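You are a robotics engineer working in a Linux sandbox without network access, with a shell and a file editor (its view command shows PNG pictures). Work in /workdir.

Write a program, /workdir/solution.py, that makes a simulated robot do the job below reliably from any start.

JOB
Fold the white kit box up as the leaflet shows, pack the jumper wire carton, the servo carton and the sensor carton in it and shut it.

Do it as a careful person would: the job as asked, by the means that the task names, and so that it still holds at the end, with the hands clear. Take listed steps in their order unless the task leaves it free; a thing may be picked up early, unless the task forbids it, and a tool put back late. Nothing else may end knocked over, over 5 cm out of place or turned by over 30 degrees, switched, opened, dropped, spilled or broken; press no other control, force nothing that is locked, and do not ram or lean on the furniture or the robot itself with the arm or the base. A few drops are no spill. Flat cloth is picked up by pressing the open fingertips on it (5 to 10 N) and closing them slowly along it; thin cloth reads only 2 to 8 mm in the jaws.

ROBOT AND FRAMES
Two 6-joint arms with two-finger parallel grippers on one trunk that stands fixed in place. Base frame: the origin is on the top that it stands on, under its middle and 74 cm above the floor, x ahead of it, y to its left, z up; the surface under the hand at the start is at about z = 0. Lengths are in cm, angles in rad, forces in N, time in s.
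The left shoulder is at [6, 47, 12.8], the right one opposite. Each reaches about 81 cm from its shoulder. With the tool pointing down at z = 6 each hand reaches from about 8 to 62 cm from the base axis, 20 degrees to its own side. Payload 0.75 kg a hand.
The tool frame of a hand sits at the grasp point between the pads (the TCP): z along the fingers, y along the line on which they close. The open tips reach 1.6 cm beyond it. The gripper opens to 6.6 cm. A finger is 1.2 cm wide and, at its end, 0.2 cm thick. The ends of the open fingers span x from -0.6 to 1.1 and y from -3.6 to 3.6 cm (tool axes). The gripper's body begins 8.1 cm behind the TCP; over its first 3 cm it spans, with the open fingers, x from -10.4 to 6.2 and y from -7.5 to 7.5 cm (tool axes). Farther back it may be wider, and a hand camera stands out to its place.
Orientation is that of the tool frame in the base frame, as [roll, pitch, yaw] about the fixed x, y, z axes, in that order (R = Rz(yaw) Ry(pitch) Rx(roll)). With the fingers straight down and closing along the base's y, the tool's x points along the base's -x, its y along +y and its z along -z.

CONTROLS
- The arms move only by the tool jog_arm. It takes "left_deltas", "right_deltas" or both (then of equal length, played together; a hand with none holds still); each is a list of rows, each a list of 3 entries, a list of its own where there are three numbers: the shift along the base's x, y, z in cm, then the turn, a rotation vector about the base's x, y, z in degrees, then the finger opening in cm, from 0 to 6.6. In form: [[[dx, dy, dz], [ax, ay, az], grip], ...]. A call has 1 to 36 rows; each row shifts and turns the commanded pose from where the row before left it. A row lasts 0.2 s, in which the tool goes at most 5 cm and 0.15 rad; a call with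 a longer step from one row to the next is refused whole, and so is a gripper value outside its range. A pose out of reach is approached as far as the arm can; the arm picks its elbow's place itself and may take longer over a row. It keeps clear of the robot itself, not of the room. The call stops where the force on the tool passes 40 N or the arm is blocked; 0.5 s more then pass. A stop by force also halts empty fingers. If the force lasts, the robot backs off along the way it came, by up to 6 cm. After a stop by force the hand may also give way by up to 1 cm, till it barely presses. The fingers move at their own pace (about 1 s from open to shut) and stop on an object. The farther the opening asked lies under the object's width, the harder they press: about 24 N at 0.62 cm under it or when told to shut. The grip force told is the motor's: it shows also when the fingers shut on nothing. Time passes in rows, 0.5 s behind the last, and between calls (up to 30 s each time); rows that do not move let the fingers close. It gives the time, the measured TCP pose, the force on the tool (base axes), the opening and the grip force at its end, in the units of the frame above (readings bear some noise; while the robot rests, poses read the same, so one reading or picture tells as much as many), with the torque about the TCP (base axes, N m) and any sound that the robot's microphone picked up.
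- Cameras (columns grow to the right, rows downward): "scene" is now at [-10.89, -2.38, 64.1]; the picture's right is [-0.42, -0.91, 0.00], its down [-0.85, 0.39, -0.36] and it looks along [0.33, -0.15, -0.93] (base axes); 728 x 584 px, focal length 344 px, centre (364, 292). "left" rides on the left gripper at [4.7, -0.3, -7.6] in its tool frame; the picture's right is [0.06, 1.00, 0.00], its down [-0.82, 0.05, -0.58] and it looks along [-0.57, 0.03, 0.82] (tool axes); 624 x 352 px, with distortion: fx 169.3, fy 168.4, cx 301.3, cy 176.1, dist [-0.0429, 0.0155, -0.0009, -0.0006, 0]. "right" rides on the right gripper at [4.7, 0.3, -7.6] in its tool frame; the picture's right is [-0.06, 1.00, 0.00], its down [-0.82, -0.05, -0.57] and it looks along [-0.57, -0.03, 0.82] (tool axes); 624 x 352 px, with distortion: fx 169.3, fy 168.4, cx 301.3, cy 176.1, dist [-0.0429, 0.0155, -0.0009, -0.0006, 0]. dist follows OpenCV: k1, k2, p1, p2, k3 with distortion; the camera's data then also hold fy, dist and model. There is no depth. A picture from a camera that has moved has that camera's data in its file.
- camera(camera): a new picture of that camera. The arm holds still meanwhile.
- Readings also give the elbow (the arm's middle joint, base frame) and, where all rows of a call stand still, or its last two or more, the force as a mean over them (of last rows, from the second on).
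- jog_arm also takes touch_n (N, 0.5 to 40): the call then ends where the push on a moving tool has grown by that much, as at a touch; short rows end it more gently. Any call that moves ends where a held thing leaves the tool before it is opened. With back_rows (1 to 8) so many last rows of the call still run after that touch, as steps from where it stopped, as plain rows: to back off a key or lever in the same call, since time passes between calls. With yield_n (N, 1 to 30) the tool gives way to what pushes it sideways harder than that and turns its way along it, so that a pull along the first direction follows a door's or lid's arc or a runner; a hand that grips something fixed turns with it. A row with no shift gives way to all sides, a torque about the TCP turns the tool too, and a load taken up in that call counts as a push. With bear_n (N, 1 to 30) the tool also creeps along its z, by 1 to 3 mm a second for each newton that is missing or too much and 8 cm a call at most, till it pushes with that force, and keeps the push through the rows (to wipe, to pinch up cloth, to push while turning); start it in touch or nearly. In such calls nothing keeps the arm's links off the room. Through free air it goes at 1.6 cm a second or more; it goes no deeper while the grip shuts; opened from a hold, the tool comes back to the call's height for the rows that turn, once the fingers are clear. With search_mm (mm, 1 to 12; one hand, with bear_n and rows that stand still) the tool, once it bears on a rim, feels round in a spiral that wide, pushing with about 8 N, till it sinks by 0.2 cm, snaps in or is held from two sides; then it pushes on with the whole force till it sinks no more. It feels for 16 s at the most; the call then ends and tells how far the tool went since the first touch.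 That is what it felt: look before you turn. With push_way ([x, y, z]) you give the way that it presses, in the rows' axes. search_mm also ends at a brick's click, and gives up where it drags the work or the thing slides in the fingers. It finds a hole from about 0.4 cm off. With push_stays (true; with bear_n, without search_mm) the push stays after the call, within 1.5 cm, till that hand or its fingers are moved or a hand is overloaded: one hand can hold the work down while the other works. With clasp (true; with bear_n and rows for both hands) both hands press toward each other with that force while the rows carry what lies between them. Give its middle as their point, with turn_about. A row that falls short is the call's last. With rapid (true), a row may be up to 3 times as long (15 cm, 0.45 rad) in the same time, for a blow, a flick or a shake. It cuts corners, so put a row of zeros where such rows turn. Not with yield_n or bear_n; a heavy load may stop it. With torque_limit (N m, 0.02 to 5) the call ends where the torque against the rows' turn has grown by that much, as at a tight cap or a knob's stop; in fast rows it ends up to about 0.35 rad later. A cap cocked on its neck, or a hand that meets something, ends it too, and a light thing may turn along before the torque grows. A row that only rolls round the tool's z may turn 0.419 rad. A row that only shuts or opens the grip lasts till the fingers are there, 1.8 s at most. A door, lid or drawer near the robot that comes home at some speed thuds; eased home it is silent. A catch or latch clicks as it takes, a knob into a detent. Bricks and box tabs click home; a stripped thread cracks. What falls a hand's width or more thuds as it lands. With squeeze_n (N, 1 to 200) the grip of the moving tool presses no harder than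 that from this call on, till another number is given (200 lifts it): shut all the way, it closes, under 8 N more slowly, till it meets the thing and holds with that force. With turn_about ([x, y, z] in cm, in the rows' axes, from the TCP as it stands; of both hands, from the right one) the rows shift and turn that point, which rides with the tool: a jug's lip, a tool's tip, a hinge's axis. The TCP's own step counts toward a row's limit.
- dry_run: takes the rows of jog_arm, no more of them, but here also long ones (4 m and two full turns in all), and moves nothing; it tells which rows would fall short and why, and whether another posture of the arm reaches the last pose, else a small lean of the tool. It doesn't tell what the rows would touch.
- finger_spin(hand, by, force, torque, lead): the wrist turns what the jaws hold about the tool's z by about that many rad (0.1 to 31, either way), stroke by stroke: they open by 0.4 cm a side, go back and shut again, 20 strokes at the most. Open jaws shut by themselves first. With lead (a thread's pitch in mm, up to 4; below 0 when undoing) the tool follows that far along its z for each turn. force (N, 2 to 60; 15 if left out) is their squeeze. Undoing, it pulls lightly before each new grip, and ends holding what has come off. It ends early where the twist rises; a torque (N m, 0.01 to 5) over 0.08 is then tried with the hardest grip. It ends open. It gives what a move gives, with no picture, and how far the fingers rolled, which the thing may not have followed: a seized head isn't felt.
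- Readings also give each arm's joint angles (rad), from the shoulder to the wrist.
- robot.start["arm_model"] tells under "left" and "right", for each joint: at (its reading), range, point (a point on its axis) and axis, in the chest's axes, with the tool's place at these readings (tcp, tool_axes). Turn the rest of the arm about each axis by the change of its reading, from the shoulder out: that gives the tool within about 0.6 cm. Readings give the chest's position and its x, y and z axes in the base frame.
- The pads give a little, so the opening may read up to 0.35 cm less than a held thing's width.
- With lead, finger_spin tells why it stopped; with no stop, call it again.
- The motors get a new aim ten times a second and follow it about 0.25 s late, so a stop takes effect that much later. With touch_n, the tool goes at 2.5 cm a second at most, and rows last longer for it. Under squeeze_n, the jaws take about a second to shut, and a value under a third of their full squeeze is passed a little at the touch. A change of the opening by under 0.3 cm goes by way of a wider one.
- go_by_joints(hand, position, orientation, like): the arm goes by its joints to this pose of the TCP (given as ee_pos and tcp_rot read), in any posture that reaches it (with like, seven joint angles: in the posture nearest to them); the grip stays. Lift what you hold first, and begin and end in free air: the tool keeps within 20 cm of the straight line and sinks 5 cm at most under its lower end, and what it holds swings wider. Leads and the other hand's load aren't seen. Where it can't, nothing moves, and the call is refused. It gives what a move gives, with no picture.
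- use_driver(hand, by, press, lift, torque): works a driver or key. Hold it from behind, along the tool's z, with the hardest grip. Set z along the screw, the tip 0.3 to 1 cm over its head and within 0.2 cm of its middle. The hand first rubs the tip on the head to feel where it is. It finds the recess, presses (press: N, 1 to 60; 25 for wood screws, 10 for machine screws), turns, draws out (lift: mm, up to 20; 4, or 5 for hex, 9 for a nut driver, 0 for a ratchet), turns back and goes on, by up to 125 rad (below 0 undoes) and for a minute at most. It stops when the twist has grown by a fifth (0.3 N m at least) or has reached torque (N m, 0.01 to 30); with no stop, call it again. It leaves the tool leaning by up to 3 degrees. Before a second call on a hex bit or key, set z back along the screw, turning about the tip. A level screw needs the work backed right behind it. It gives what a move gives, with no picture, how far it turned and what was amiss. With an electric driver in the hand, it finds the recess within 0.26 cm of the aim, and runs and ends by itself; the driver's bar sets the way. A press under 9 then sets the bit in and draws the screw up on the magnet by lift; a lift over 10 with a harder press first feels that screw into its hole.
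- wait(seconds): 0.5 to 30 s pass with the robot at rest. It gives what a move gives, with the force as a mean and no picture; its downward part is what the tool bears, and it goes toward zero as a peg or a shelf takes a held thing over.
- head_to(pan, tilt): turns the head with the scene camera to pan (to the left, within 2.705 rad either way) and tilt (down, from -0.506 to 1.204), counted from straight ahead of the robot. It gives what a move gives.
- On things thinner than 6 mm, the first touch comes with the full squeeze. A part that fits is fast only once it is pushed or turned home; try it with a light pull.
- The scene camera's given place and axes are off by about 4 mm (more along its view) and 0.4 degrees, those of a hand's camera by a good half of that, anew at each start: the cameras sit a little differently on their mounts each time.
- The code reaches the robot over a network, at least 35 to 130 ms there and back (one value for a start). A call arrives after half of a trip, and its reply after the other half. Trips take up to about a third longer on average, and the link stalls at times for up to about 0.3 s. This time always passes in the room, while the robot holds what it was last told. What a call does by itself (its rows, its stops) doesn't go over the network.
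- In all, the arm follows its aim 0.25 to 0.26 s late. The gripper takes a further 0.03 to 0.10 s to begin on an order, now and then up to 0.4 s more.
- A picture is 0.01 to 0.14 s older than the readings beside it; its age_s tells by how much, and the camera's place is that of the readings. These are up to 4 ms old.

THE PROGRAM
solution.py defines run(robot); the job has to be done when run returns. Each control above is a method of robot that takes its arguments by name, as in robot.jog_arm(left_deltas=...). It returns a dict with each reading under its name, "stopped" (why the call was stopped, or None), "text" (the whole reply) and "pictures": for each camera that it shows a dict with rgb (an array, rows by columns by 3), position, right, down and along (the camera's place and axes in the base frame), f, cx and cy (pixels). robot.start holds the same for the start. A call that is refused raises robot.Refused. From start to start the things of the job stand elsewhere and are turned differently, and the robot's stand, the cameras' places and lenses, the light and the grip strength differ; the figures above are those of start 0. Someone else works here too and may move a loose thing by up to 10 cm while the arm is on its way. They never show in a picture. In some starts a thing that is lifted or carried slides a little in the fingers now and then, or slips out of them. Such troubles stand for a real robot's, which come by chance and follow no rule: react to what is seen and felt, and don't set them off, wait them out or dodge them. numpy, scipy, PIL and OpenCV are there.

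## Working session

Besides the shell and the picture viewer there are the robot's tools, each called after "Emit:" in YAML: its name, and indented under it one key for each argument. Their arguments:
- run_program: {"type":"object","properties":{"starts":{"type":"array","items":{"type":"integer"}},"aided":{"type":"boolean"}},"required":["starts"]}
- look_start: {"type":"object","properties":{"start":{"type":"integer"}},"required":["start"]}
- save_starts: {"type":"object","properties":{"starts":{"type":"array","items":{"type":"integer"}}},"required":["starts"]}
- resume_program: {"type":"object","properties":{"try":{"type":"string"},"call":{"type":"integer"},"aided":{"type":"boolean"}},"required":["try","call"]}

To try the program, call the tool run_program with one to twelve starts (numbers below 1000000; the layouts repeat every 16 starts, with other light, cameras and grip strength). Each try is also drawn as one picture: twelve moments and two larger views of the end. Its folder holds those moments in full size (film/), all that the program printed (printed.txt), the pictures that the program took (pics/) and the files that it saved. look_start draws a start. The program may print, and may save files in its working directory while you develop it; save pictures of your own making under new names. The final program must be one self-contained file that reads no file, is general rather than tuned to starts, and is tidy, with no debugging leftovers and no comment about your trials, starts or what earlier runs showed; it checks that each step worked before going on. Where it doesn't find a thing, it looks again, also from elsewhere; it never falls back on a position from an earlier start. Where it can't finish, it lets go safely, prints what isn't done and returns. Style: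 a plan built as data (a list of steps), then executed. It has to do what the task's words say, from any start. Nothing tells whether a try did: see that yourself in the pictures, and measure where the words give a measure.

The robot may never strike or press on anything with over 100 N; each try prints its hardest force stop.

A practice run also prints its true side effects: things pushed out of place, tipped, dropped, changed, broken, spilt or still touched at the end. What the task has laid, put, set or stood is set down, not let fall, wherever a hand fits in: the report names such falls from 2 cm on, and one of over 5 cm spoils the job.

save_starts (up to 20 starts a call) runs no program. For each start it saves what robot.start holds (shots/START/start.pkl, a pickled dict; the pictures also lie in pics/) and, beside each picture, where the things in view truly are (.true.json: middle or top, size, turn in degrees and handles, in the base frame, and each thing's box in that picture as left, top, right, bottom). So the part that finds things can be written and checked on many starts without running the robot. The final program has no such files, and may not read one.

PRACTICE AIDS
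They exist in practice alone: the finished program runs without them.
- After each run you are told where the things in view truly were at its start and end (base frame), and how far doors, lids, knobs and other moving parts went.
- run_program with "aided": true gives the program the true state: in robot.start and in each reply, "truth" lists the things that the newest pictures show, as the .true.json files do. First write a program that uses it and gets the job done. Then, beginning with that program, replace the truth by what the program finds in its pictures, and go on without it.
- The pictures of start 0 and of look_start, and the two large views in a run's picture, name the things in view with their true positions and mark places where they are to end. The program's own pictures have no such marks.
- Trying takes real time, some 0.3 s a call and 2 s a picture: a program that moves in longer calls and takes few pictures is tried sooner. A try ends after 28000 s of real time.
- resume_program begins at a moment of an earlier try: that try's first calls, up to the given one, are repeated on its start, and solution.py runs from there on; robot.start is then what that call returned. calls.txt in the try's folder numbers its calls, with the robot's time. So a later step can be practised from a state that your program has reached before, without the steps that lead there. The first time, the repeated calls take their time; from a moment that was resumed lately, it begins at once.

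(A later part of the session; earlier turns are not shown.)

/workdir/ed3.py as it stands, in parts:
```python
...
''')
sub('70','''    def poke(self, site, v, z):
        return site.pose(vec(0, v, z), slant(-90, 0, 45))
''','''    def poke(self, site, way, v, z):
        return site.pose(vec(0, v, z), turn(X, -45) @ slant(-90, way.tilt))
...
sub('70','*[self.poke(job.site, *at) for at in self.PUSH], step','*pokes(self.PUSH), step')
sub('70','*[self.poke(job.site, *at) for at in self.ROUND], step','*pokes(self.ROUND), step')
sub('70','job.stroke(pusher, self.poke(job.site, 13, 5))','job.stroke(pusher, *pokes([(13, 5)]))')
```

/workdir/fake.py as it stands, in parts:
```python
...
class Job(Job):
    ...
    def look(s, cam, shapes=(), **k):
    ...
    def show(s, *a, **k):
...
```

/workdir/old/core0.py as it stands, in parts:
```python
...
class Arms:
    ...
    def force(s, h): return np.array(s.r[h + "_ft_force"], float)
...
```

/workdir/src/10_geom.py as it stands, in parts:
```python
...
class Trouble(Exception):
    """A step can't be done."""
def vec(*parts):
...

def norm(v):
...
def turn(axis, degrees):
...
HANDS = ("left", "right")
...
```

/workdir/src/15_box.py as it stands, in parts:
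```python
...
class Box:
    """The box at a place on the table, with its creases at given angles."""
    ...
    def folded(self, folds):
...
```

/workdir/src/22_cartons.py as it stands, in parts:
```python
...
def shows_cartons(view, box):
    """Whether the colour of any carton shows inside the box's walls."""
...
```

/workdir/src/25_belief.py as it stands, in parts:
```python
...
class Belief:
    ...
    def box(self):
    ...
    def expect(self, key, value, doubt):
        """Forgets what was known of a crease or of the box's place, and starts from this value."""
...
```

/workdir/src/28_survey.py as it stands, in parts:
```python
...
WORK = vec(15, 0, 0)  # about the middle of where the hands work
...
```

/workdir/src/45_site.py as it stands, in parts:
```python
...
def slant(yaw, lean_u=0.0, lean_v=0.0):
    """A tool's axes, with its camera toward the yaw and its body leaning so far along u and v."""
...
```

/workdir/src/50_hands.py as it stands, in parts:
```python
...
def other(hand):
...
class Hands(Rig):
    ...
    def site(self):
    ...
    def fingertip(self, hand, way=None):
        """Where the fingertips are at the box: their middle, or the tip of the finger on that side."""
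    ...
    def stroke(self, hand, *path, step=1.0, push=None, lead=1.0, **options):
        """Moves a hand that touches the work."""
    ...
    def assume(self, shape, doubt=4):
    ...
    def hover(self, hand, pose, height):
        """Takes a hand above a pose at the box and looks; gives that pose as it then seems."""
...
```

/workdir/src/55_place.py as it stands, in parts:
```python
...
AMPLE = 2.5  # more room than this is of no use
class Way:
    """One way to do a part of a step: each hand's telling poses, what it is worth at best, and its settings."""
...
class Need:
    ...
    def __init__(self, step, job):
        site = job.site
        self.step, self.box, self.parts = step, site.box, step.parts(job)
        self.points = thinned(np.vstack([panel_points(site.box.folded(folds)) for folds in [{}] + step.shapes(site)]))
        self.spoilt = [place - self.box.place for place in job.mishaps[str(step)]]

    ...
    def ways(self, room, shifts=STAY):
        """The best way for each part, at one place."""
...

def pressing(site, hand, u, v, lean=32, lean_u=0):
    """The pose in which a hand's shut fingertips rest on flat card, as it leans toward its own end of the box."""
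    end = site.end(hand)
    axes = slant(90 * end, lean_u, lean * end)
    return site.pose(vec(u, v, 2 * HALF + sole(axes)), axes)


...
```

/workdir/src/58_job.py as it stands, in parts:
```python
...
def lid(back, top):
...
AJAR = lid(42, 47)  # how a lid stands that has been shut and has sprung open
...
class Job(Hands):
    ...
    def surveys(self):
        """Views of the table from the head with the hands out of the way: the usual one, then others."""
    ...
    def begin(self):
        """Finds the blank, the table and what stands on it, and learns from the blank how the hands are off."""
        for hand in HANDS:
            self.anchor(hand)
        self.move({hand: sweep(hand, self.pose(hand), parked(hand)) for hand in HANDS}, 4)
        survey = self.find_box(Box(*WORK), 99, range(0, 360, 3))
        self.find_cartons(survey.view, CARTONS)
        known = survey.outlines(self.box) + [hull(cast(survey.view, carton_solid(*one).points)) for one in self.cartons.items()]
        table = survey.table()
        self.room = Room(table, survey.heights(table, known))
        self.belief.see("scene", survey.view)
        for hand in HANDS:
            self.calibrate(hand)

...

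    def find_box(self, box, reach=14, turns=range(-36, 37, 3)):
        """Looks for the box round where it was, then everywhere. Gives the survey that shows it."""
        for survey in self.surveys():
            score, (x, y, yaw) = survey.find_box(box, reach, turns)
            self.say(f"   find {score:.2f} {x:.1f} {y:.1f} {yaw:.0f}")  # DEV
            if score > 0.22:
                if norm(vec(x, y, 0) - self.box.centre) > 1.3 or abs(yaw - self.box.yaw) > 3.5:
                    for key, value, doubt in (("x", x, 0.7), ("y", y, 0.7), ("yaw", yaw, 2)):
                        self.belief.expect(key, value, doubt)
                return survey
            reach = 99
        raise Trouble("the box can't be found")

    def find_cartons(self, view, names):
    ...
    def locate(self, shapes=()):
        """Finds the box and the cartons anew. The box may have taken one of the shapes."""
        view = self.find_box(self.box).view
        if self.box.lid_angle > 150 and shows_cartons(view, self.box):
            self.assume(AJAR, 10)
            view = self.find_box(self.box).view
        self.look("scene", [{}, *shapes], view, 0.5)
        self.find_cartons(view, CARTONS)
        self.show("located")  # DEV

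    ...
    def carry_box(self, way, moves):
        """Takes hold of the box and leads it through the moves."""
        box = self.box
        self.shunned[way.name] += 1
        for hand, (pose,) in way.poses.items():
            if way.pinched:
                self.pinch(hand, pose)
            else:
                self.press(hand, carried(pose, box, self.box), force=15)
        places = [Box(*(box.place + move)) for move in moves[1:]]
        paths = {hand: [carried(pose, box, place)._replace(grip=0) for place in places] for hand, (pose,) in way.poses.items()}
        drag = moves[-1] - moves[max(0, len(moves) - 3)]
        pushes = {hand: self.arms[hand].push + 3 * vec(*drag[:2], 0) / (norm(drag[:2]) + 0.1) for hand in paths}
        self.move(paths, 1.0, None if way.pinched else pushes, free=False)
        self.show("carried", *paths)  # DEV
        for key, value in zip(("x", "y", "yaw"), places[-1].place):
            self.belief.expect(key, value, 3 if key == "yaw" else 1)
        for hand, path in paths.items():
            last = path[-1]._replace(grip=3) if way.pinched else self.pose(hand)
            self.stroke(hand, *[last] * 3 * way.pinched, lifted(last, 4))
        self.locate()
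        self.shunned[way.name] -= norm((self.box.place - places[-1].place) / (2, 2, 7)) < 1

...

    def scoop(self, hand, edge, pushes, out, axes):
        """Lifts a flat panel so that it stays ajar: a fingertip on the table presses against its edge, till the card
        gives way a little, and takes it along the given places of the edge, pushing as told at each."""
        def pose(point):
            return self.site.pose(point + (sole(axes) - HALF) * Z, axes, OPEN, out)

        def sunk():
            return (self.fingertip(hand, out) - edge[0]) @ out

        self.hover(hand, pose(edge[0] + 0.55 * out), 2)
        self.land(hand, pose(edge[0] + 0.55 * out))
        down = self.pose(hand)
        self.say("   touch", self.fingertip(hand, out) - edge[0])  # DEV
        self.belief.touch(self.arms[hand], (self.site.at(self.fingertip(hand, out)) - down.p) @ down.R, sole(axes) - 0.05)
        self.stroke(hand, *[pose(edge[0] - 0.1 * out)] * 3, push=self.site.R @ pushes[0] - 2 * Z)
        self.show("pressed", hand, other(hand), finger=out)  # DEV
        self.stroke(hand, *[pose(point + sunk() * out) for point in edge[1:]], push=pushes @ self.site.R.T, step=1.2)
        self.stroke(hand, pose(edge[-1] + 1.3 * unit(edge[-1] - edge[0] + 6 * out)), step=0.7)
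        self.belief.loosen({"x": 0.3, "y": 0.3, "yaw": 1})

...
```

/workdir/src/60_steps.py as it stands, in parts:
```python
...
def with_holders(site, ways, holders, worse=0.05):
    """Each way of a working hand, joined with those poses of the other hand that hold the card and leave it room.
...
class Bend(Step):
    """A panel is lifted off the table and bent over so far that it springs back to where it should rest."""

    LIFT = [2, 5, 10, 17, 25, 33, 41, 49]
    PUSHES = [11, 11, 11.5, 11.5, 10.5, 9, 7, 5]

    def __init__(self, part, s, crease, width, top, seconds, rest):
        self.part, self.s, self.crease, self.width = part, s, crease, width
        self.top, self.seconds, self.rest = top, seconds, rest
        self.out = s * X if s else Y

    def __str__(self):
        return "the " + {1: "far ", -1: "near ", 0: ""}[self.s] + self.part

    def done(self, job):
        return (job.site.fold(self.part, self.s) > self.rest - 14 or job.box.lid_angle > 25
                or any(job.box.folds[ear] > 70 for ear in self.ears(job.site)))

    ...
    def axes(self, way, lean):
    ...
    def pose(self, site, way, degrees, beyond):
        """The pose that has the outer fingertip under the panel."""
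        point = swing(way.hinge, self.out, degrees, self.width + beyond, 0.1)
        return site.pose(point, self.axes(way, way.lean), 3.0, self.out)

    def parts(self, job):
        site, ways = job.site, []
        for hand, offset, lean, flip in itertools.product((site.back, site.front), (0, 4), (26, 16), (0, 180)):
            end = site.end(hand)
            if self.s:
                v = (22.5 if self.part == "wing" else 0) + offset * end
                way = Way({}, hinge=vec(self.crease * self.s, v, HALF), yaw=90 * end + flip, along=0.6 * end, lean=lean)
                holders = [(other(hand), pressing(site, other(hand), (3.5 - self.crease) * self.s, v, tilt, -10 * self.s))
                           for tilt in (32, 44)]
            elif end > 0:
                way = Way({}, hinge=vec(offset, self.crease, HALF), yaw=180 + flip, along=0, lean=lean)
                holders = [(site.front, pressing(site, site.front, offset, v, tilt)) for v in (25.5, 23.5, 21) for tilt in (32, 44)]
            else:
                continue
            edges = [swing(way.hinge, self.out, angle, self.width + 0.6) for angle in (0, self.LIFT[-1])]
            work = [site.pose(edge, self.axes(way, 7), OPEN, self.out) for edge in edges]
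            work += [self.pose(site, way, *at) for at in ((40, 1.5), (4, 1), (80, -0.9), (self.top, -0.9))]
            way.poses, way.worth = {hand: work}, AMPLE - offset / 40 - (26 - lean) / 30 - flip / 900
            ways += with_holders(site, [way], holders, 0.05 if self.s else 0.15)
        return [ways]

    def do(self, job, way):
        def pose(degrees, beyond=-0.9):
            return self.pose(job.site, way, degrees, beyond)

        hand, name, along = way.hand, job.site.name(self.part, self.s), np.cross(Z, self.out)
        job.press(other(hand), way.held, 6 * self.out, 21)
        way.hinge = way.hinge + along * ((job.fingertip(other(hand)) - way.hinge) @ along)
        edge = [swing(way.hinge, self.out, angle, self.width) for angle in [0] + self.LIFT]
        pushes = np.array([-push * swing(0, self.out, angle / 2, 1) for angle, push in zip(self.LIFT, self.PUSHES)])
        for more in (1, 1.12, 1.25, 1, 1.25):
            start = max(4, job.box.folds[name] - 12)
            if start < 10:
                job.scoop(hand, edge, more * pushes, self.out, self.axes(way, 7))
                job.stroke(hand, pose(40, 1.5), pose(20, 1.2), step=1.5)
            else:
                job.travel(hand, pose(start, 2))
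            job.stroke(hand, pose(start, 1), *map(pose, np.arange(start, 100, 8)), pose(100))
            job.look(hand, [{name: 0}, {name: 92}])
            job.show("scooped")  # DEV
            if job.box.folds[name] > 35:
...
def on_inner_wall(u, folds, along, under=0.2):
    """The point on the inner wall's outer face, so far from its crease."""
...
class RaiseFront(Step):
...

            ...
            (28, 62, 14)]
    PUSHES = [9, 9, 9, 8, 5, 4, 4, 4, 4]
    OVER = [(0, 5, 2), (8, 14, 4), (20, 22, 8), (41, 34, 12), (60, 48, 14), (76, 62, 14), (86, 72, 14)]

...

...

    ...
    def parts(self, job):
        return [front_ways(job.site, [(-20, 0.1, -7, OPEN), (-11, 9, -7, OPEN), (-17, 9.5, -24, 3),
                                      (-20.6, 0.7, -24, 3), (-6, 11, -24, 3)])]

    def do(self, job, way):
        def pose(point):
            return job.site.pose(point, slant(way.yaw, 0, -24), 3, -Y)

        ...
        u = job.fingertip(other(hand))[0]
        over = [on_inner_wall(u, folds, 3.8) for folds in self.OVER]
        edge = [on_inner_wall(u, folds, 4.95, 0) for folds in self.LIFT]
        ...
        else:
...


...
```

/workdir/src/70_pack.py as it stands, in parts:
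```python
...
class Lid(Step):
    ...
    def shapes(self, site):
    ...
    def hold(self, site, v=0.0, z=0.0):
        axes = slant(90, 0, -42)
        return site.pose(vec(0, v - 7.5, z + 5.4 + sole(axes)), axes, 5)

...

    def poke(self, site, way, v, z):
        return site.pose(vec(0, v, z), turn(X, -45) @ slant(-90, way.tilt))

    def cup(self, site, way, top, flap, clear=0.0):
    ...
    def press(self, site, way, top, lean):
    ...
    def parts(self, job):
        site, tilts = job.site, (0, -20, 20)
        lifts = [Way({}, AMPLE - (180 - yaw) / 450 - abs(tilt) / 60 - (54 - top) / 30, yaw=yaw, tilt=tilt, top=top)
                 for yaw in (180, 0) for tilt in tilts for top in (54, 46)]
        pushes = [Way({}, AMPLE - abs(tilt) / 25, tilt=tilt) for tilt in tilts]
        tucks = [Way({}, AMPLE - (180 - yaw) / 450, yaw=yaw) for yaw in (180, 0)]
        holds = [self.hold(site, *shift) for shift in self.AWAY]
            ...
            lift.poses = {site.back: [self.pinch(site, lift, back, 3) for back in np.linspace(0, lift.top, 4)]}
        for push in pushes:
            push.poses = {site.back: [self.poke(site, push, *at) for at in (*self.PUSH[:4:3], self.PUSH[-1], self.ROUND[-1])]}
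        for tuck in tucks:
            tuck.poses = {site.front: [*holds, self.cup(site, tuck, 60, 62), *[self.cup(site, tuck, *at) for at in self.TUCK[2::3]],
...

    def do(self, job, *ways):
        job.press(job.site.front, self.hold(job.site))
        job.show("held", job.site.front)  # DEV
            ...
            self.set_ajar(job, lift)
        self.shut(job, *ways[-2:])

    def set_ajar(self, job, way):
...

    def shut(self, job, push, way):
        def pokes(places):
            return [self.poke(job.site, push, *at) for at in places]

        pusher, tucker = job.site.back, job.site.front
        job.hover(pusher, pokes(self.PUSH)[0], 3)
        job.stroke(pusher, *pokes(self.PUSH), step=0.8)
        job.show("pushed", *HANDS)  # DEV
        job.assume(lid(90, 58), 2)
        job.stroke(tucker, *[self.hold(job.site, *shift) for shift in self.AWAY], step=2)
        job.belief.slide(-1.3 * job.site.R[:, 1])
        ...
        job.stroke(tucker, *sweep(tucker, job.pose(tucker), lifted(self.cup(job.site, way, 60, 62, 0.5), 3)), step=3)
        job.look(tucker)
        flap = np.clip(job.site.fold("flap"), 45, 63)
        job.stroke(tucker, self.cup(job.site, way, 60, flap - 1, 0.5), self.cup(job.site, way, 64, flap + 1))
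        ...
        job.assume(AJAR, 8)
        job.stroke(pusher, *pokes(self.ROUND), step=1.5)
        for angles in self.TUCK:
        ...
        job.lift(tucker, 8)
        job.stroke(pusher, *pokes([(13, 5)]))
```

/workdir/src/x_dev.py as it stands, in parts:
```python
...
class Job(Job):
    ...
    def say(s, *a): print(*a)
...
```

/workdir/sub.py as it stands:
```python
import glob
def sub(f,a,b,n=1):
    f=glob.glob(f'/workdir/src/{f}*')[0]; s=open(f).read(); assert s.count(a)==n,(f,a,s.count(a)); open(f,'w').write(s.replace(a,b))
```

```bash
cd /workdir; mkdir -p bak/c4 && cp src/* bak/c4/; cat > ed4.py <<'E'
from sub import sub
# lid
sub('70','''        site, tilts = job.site, (0, -20, 20)
''','''        site = job.site
''')
sub('70','for tilt in tilts for top in (54, 46)]','for tilt in (0, -20, 20) for top in (54, 46)]')
sub('70','''        pushes = [Way({}, AMPLE - abs(tilt) / 25, tilt=tilt) for tilt in tilts]
''','''        pushes = [Way({site.back: [self.poke(site, *at) for at in (*self.PUSH[:4:3], self.PUSH[-1], self.ROUND[-1])]})]
''')
sub('70','''        for push in pushes:
            push.poses = {site.back: [self.poke(site, push, *at) for at in (*self.PUSH[:4:3], self.PUSH[-1], self.ROUND[-1])]}
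''','')
sub('70','''    def poke(self, site, way, v, z):
        return site.pose(vec(0, v, z), turn(X, -45) @ slant(-90, way.tilt))
''','''    def poke(self, site, v, z):
        return site.pose(vec(0, v, z), slant(-90, 0, 45))
''')
sub('70','vec(0, v - 7.5, z + 5.4','vec(0, v - 7.65, z + 5.4')
sub('70','job.press(job.site.front, self.hold(job.site))','job.press(job.site.front, self.hold(job.site), force=21)')
sub('70','''        self.shut(job, *ways[-2:])
''','''        self.push_over(job)
        self.tuck_in(job, ways[-1])
''')
sub('70','''    def shut(self, job, push, way):
        def pokes(places):
            return [self.poke(job.site, push, *at) for at in places]

        pusher, tucker = job.site.back, job.site.front
        job.hover(pusher, pokes(self.PUSH)[0], 3)
        job.stroke(pusher, *pokes(self.PUSH), step=0.8)
        job.show("pushed", *HANDS)  # DEV
        job.assume(lid(90, 58), 2)
''','''    def push_over(self, job):
        pusher, holder = job.site.back, job.site.front
        job.hover(pusher, self.poke(job.site, *self.PUSH[0]), 3)
        pokes, height = [self.poke(job.site, *at) for at in self.PUSH], job.fingertip(holder)[2]
        for k, pose in enumerate(pokes):
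            job.stroke(pusher, pose, step=0.8)
            job.show(f"push {k}", holder)  # DEV
            if job.fingertip(holder)[2] < height - 0.6 and job.arms[holder].force[2] < 10:
                job.stroke(pusher, *pokes[k::-1], step=1.5)
                job.assume(AJAR if k > 8 else lid(25, 5), 10)
                raise Trouble("the box has slid from under the hand")
        job.assume(lid(90, 58), 2)

    def tuck_in(self, job, way):
        pusher, tucker = job.site.back, job.site.front
''')
sub('70','''        job.look(tucker)
''','''        job.show("at cup", tucker)  # DEV
        if job.look(tucker) < 0.1:
            job.assume(AJAR, 10)
            raise Trouble("it doesn't stand as it should")
''')
sub('70','*pokes(self.ROUND), step','*[self.poke(job.site, *at) for at in self.ROUND], step')
sub('70','job.stroke(pusher, *pokes([(13, 5)]))','job.stroke(pusher, self.poke(job.site, 13, 5))')
# locate
sub('58','''        survey = self.find_box(Box(*WORK), 99, range(0, 360, 3))
''','''        self.expect_at(WORK)
        survey = self.find_box(reach=99, turns=range(0, 360, 3))
''')
sub('58','''    def find_box(self, box, reach=14, turns=range(-36, 37, 3)):
        """Looks for the box round where it was, then everywhere. Gives the survey that shows it."""
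        for survey in self.surveys():
            score, (x, y, yaw) = survey.find_box(box, reach, turns)
            self.say(f"   find {score:.2f} {x:.1f} {y:.1f} {yaw:.0f}")  # DEV
            if score > 0.22:
                if norm(vec(x, y, 0) - self.box.centre) > 1.3 or abs(yaw - self.box.yaw) > 3.5:
                    for key, value, doubt in (("x", x, 0.7), ("y", y, 0.7), ("yaw", yaw, 2)):
                        self.belief.expect(key, value, doubt)
                return survey
            reach = 99
        raise Trouble("the box can't be found")
''','''    def expect_at(self, place, cm=0.7):
        for key, value, doubt in zip(("x", "y", "yaw"), place, (cm, cm, 3 * cm)):
            self.belief.expect(key, value, doubt)

    def find_box(self, shapes=(), reach=14, turns=range(-36, 37, 3)):
        """Looks for the box round where it was and, unless it shows well there, everywhere and in the other shapes.
        Gives the survey that shows it."""
        for survey in self.surveys():
            best = (*survey.find_box(self.box, reach, turns), {})
            if best[0] < 0.6 and reach < 99:
                others = [(*survey.find_box(self.box.folded(shape), 99, turns), shape) for shape in ({}, *shapes)]
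                self.say("   others", [round(float(one[0]), 2) for one in [best] + others])  # DEV
                best = max([best] + [one for one in others if one[0] > 1.15 * best[0] + 0.04], key=lambda one: one[0])
            score, place, shape = best
            self.say(f"   find {score:.2f}", np.round(place, 1), shape or "")  # DEV
            if score > 0.22:
                self.assume(shape, 10)
                if norm((place - self.box.place)[:2]) > 1.3 or abs(place[2] - self.box.yaw) > 3.5:
                    self.expect_at(place)
                return survey
        raise Trouble("the box can't be found")
''')
sub('58','''        view = self.find_box(self.box).view
        if self.box.lid_angle > 150 and shows_cartons(view, self.box):
            self.assume(AJAR, 10)
            view = self.find_box(self.box).view
''','''        view = self.find_box(shapes).view
        if self.box.lid_angle > 150 and shows_cartons(view, self.box):
            self.assume(AJAR, 10)
            view = self.find_box().view
''')
sub('58','''        for key, value in zip(("x", "y", "yaw"), places[-1].place):
            self.belief.expect(key, value, 3 if key == "yaw" else 1)
''','''        self.expect_at(places[-1].place, 1)
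''')
# holders
sub('55','''def pressing(site, hand, u, v, lean=32, lean_u=0):''','''def pressing(site, hand, u, v, lean=32, lean_u=0, twist=0):''')
sub('55','slant(90 * end, lean_u, lean * end)','slant(90 * end + twist, lean_u, lean * end)')
sub('60','''                holders = [(other(hand), pressing(site, other(hand), (3.5 - self.crease) * self.s, v, tilt, -10 * self.s))
                           for tilt in (32, 44)]
''','''                spots = [(-u * self.s, v, tilt, -away * self.s) for u, tilt, away in self.HOLDS[self.part]]
''')
sub('60','''                holders = [(site.front, pressing(site, site.front, offset, v, tilt)) for v in (25.5, 23.5, 21) for tilt in (32, 44)]
''','''                spots = [(offset, v, tilt, 0, twist) for v, tilt, twist in self.HOLDS[self.part]]
''')
sub('60','''            ways += with_holders(site, [way], holders, 0.05 if self.s else 0.15)
''','''            holders = [(other(hand), pressing(site, other(hand), *spot)) for spot in spots]
            ways += with_holders(site, [way], holders, 0.05 if self.part == "side" else 0.25)
''')
sub('60','''    PUSHES = [11, 11, 11.5, 11.5, 10.5, 9, 7, 5]
''','''    PUSHES = [11, 11, 11.5, 11.5, 10.5, 9, 7, 5]
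    # Where the other hand holds the card down, and how it leans; the nearer to the crease the better.
    HOLDS = {"side": [(5.65, 32, 10), (5.65, 44, 10)],
             "wing": [(2, 44, 15), (3.2, 32, 15), (5.2, 32, 10), (5.2, 44, 10)],
             "flap": [(23.8, 46, 40), (23.8, 46, -40), (23.5, 46, 0), (22.5, 38, 0), (21, 32, 0)]}
''')
sub('60','self.axes(way, way.lean), 3.0, self.out)','self.axes(way, way.lean), 3.0 if degrees < 103 else 2.2, self.out)')
# front wall
sub('60','''(-17, 9.5, -24, 3),
                                      (-20.6, 0.7, -24, 3), (-6, 11, -24, 3)])]''','''(-17, 9.5, -28, 3),
                                      (-20.6, 0.7, -28, 3), (-6, 11, -28, 3)])]''')
sub('60','slant(way.yaw, 0, -24), 3, -Y)','slant(way.yaw, 0, -28), 3, -Y)')
sub('60','over = [on_inner_wall(u, folds, 3.8) for folds in self.OVER]','over = [on_inner_wall(u, folds, max(3.8, 4.15 - 0.2 * k)) for k, folds in enumerate(self.OVER)]')
sub('60','''        for more in (1, 1.12, 1.25, 1, 1.25):
            job.scoop(hand, edge, more * np.outer(self.PUSHES, Y), -Y, slant(way.yaw, 0, -7))
''','''        for more, down in ((1.1, 6), (1.25, 9), (1, 2), (1.25, 6), (1.1, 9)):
            job.scoop(hand, edge, more * np.outer(self.PUSHES, Y), -Y, slant(way.yaw, 0, -7), down)
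''')
sub('60','PUSHES = [9, 9, 9, 8, 5, 4, 4, 4, 4]','PUSHES = [9, 9, 9, 8.5, 6.5, 5, 4, 4, 4]')
sub('58','def scoop(self, hand, edge, pushes, out, axes):','def scoop(self, hand, edge, pushes, out, axes, down=2):')
sub('58','''        down = self.pose(hand)
''','''        landed = self.pose(hand)
''')
sub('58','- down.p) @ down.R','- landed.p) @ landed.R')
sub('58','pushes[0] - 2 * Z)','pushes[0] - down * Z)')
E
python3 ed4.py; grep -n 'WORK' src/*.py | head -4; ./mk; for s in 072*start25 073*start41; do python3 t11.py $s | sed 's/array//g; s/  */ /g' | sed -n '4,5p' | cut -c1-170; done; grep -h 'at cup\|look#.* [lr] ' runs/073*/out.txt >/dev/null; for d in runs/073*; do grep -A1 ' pushed ' $d/out.txt | grep -o ' [lr] [0-9]*/[0-9]*' | head -1; done | tr '\n' ' '; for s in 40 41; do grep -B6 -m1 'Trouble with the far side' runs/073*start$s/out.txt | cut -c1-175; done
```

```text
src/28_survey.py:7:WORK = vec(15, 0, 0)  # about the middle of where the hands work
src/28_survey.py:93:        away = max((turn(Z, a) @ X * np.sign(points[:, 0].mean() - WORK[0]) for a in range(-40, 41)), key=on_foot)
src/58_job.py:48:        self.expect_at(WORK)
[ 22.46 -17.66 19.79] 1.2 113.0 [1.41] [('left', ([4.9, 6.3, 4.5, 1.8])), ('left', ([3.5, 3.9, 3.5, 2.1])), ('right', ([7.6, 6.4, 6.9, 6.4, 7.6, 5.3, 6.8]))]
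[ 20.46 -13.66 19.79] 1.1 177.0 [0.88] [('left', ([7. , 6.8, 5. , 2.7])), ('left', ([1.2, 3.8, 4.4, 1.4])), ('right', ([7.6, 7. , 7.1, 6.1, 7.5, 7.2, 6.4]))]
[ 25.35 -21.61 22.62] 1.7 24.0 [1.7] [('left', ([4.5, 5.1, 2.1, 4. ])), ('right', ([4.9, 3.9, 6.3, 6.5, 4.9, 2.8, 6.9]))]
[ 23.35 -17.61 22.62] 1.4 28.0 [1.39] [('left', ([4.1, 4.6, 3.4, 2.8])), ('right', ([6.9, 4.8, 6.6, 6.3, 6.9, 4.7, 6.7]))]
 r 125/205  l 75/208  r 1/209  l 75/205  r 81/207  r 120/204  r 70/207  l 85/209  l 96/208  l 78/211  l 77/208  r 118/204    look#80 s 333/460 bad=0.02 d=[ 0.  -0.3 -0.5] err(0.21,-0.60,-0.0) Sl+4
#80 198s located (13.0,24.7,17.0,t0)  
plan the far side room 1.8 move [0. 0. 0.] legs []
== the far side worth=2.0 hinge=[9.15 0.   0.15] yaw=90 lean=16 hand=left
   look#82 r 73/217 bad=0.00 d=[-0.  -0.  -0.2] err(0.20,-0.63,-0.2) Sl+4
   ! 210.6 ['stopped in row 1 (right hand): the force on the tool passed its limit at 40 N (the readings are from after the']
Trouble with the far side: a move was stopped (stopped in row 1 (right hand): the force on the tool passed its limit at 40 N (the readings are from after the stop); the comman
#54 124s located (5.4,6.0,18.0,t0)  
plan the near side room 1.3 move [  2. -16.   7.] legs [9]
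   look#56 l 41/311 bad=0.00 d=[ 0.1  0.  -0.1] err(0.44,0.00,0.1) 
   strayed? 0.48 0.48
   look#62 r 112/383 bad=0.02 d=[-0.1  0.2  0.4] err(0.37,0.19,0.6) 
   ! 146.3 ['stopped in row 15 (left hand): the force on the tool passed its limit at 40 N (the readings are from after the']
Trouble with the far side: a move was stopped (stopped in row 15 (left hand): the force on the tool passed its limit at 40 N (the readings are from after the stop); the comman
```

```bash
cd /workdir && ls && wc -l src/*
```

```text
__pycache__
an1.py
an2.py
bak
ch1.py
ch2.py
dev.py
ed1.py
ed2.py
ed3.py
ed4.py
exp
f9.py
fake.py
fake1.txt
last
mk
o15
o8
o9
old
old7
pics
rooms.pkl
runs
shots
solution.py
src
st.py
st2.py
start0
state.pkl
states
sub.py
t.py
t1.py
t10.py
t11.py
t12.py
t13.py
t2.py
t3.py
t4.py
t5.py
t6.py
t7.py
t_cart.py
   123 src/10_geom.py
   105 src/15_box.py
   141 src/20_view.py
    42 src/22_cartons.py
   156 src/25_belief.py
    99 src/28_survey.py
   183 src/30_room.py
   202 src/40_rig.py
    53 src/45_site.py
   184 src/50_hands.py
   154 src/55_place.py
   253 src/58_job.py
   303 src/60_steps.py
   163 src/70_pack.py
    52 src/90_main.py
    88 src/x_dev.py
  2301 total
```

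```bash
cd /workdir && (OMP_NUM_THREADS=1 timeout 400 python3 fake.py 9 8 15 1 2>&1 | tail -20)
```

```text
-- 9: 10 moves 2 asides 805s cpu 76s The box is folded, packed and shut.
-- 8: 8 moves 3 asides 788s cpu 67s The box is folded, packed and shut.
-- 15: 11 moves 1 asides 811s cpu 77s The box is folded, packed and shut.
-- 1: 13 moves 1 asides 837s cpu 64s The box is folded, packed and shut.
```

```bash
cd /workdir && ./mk
```

```text
(no output)
```

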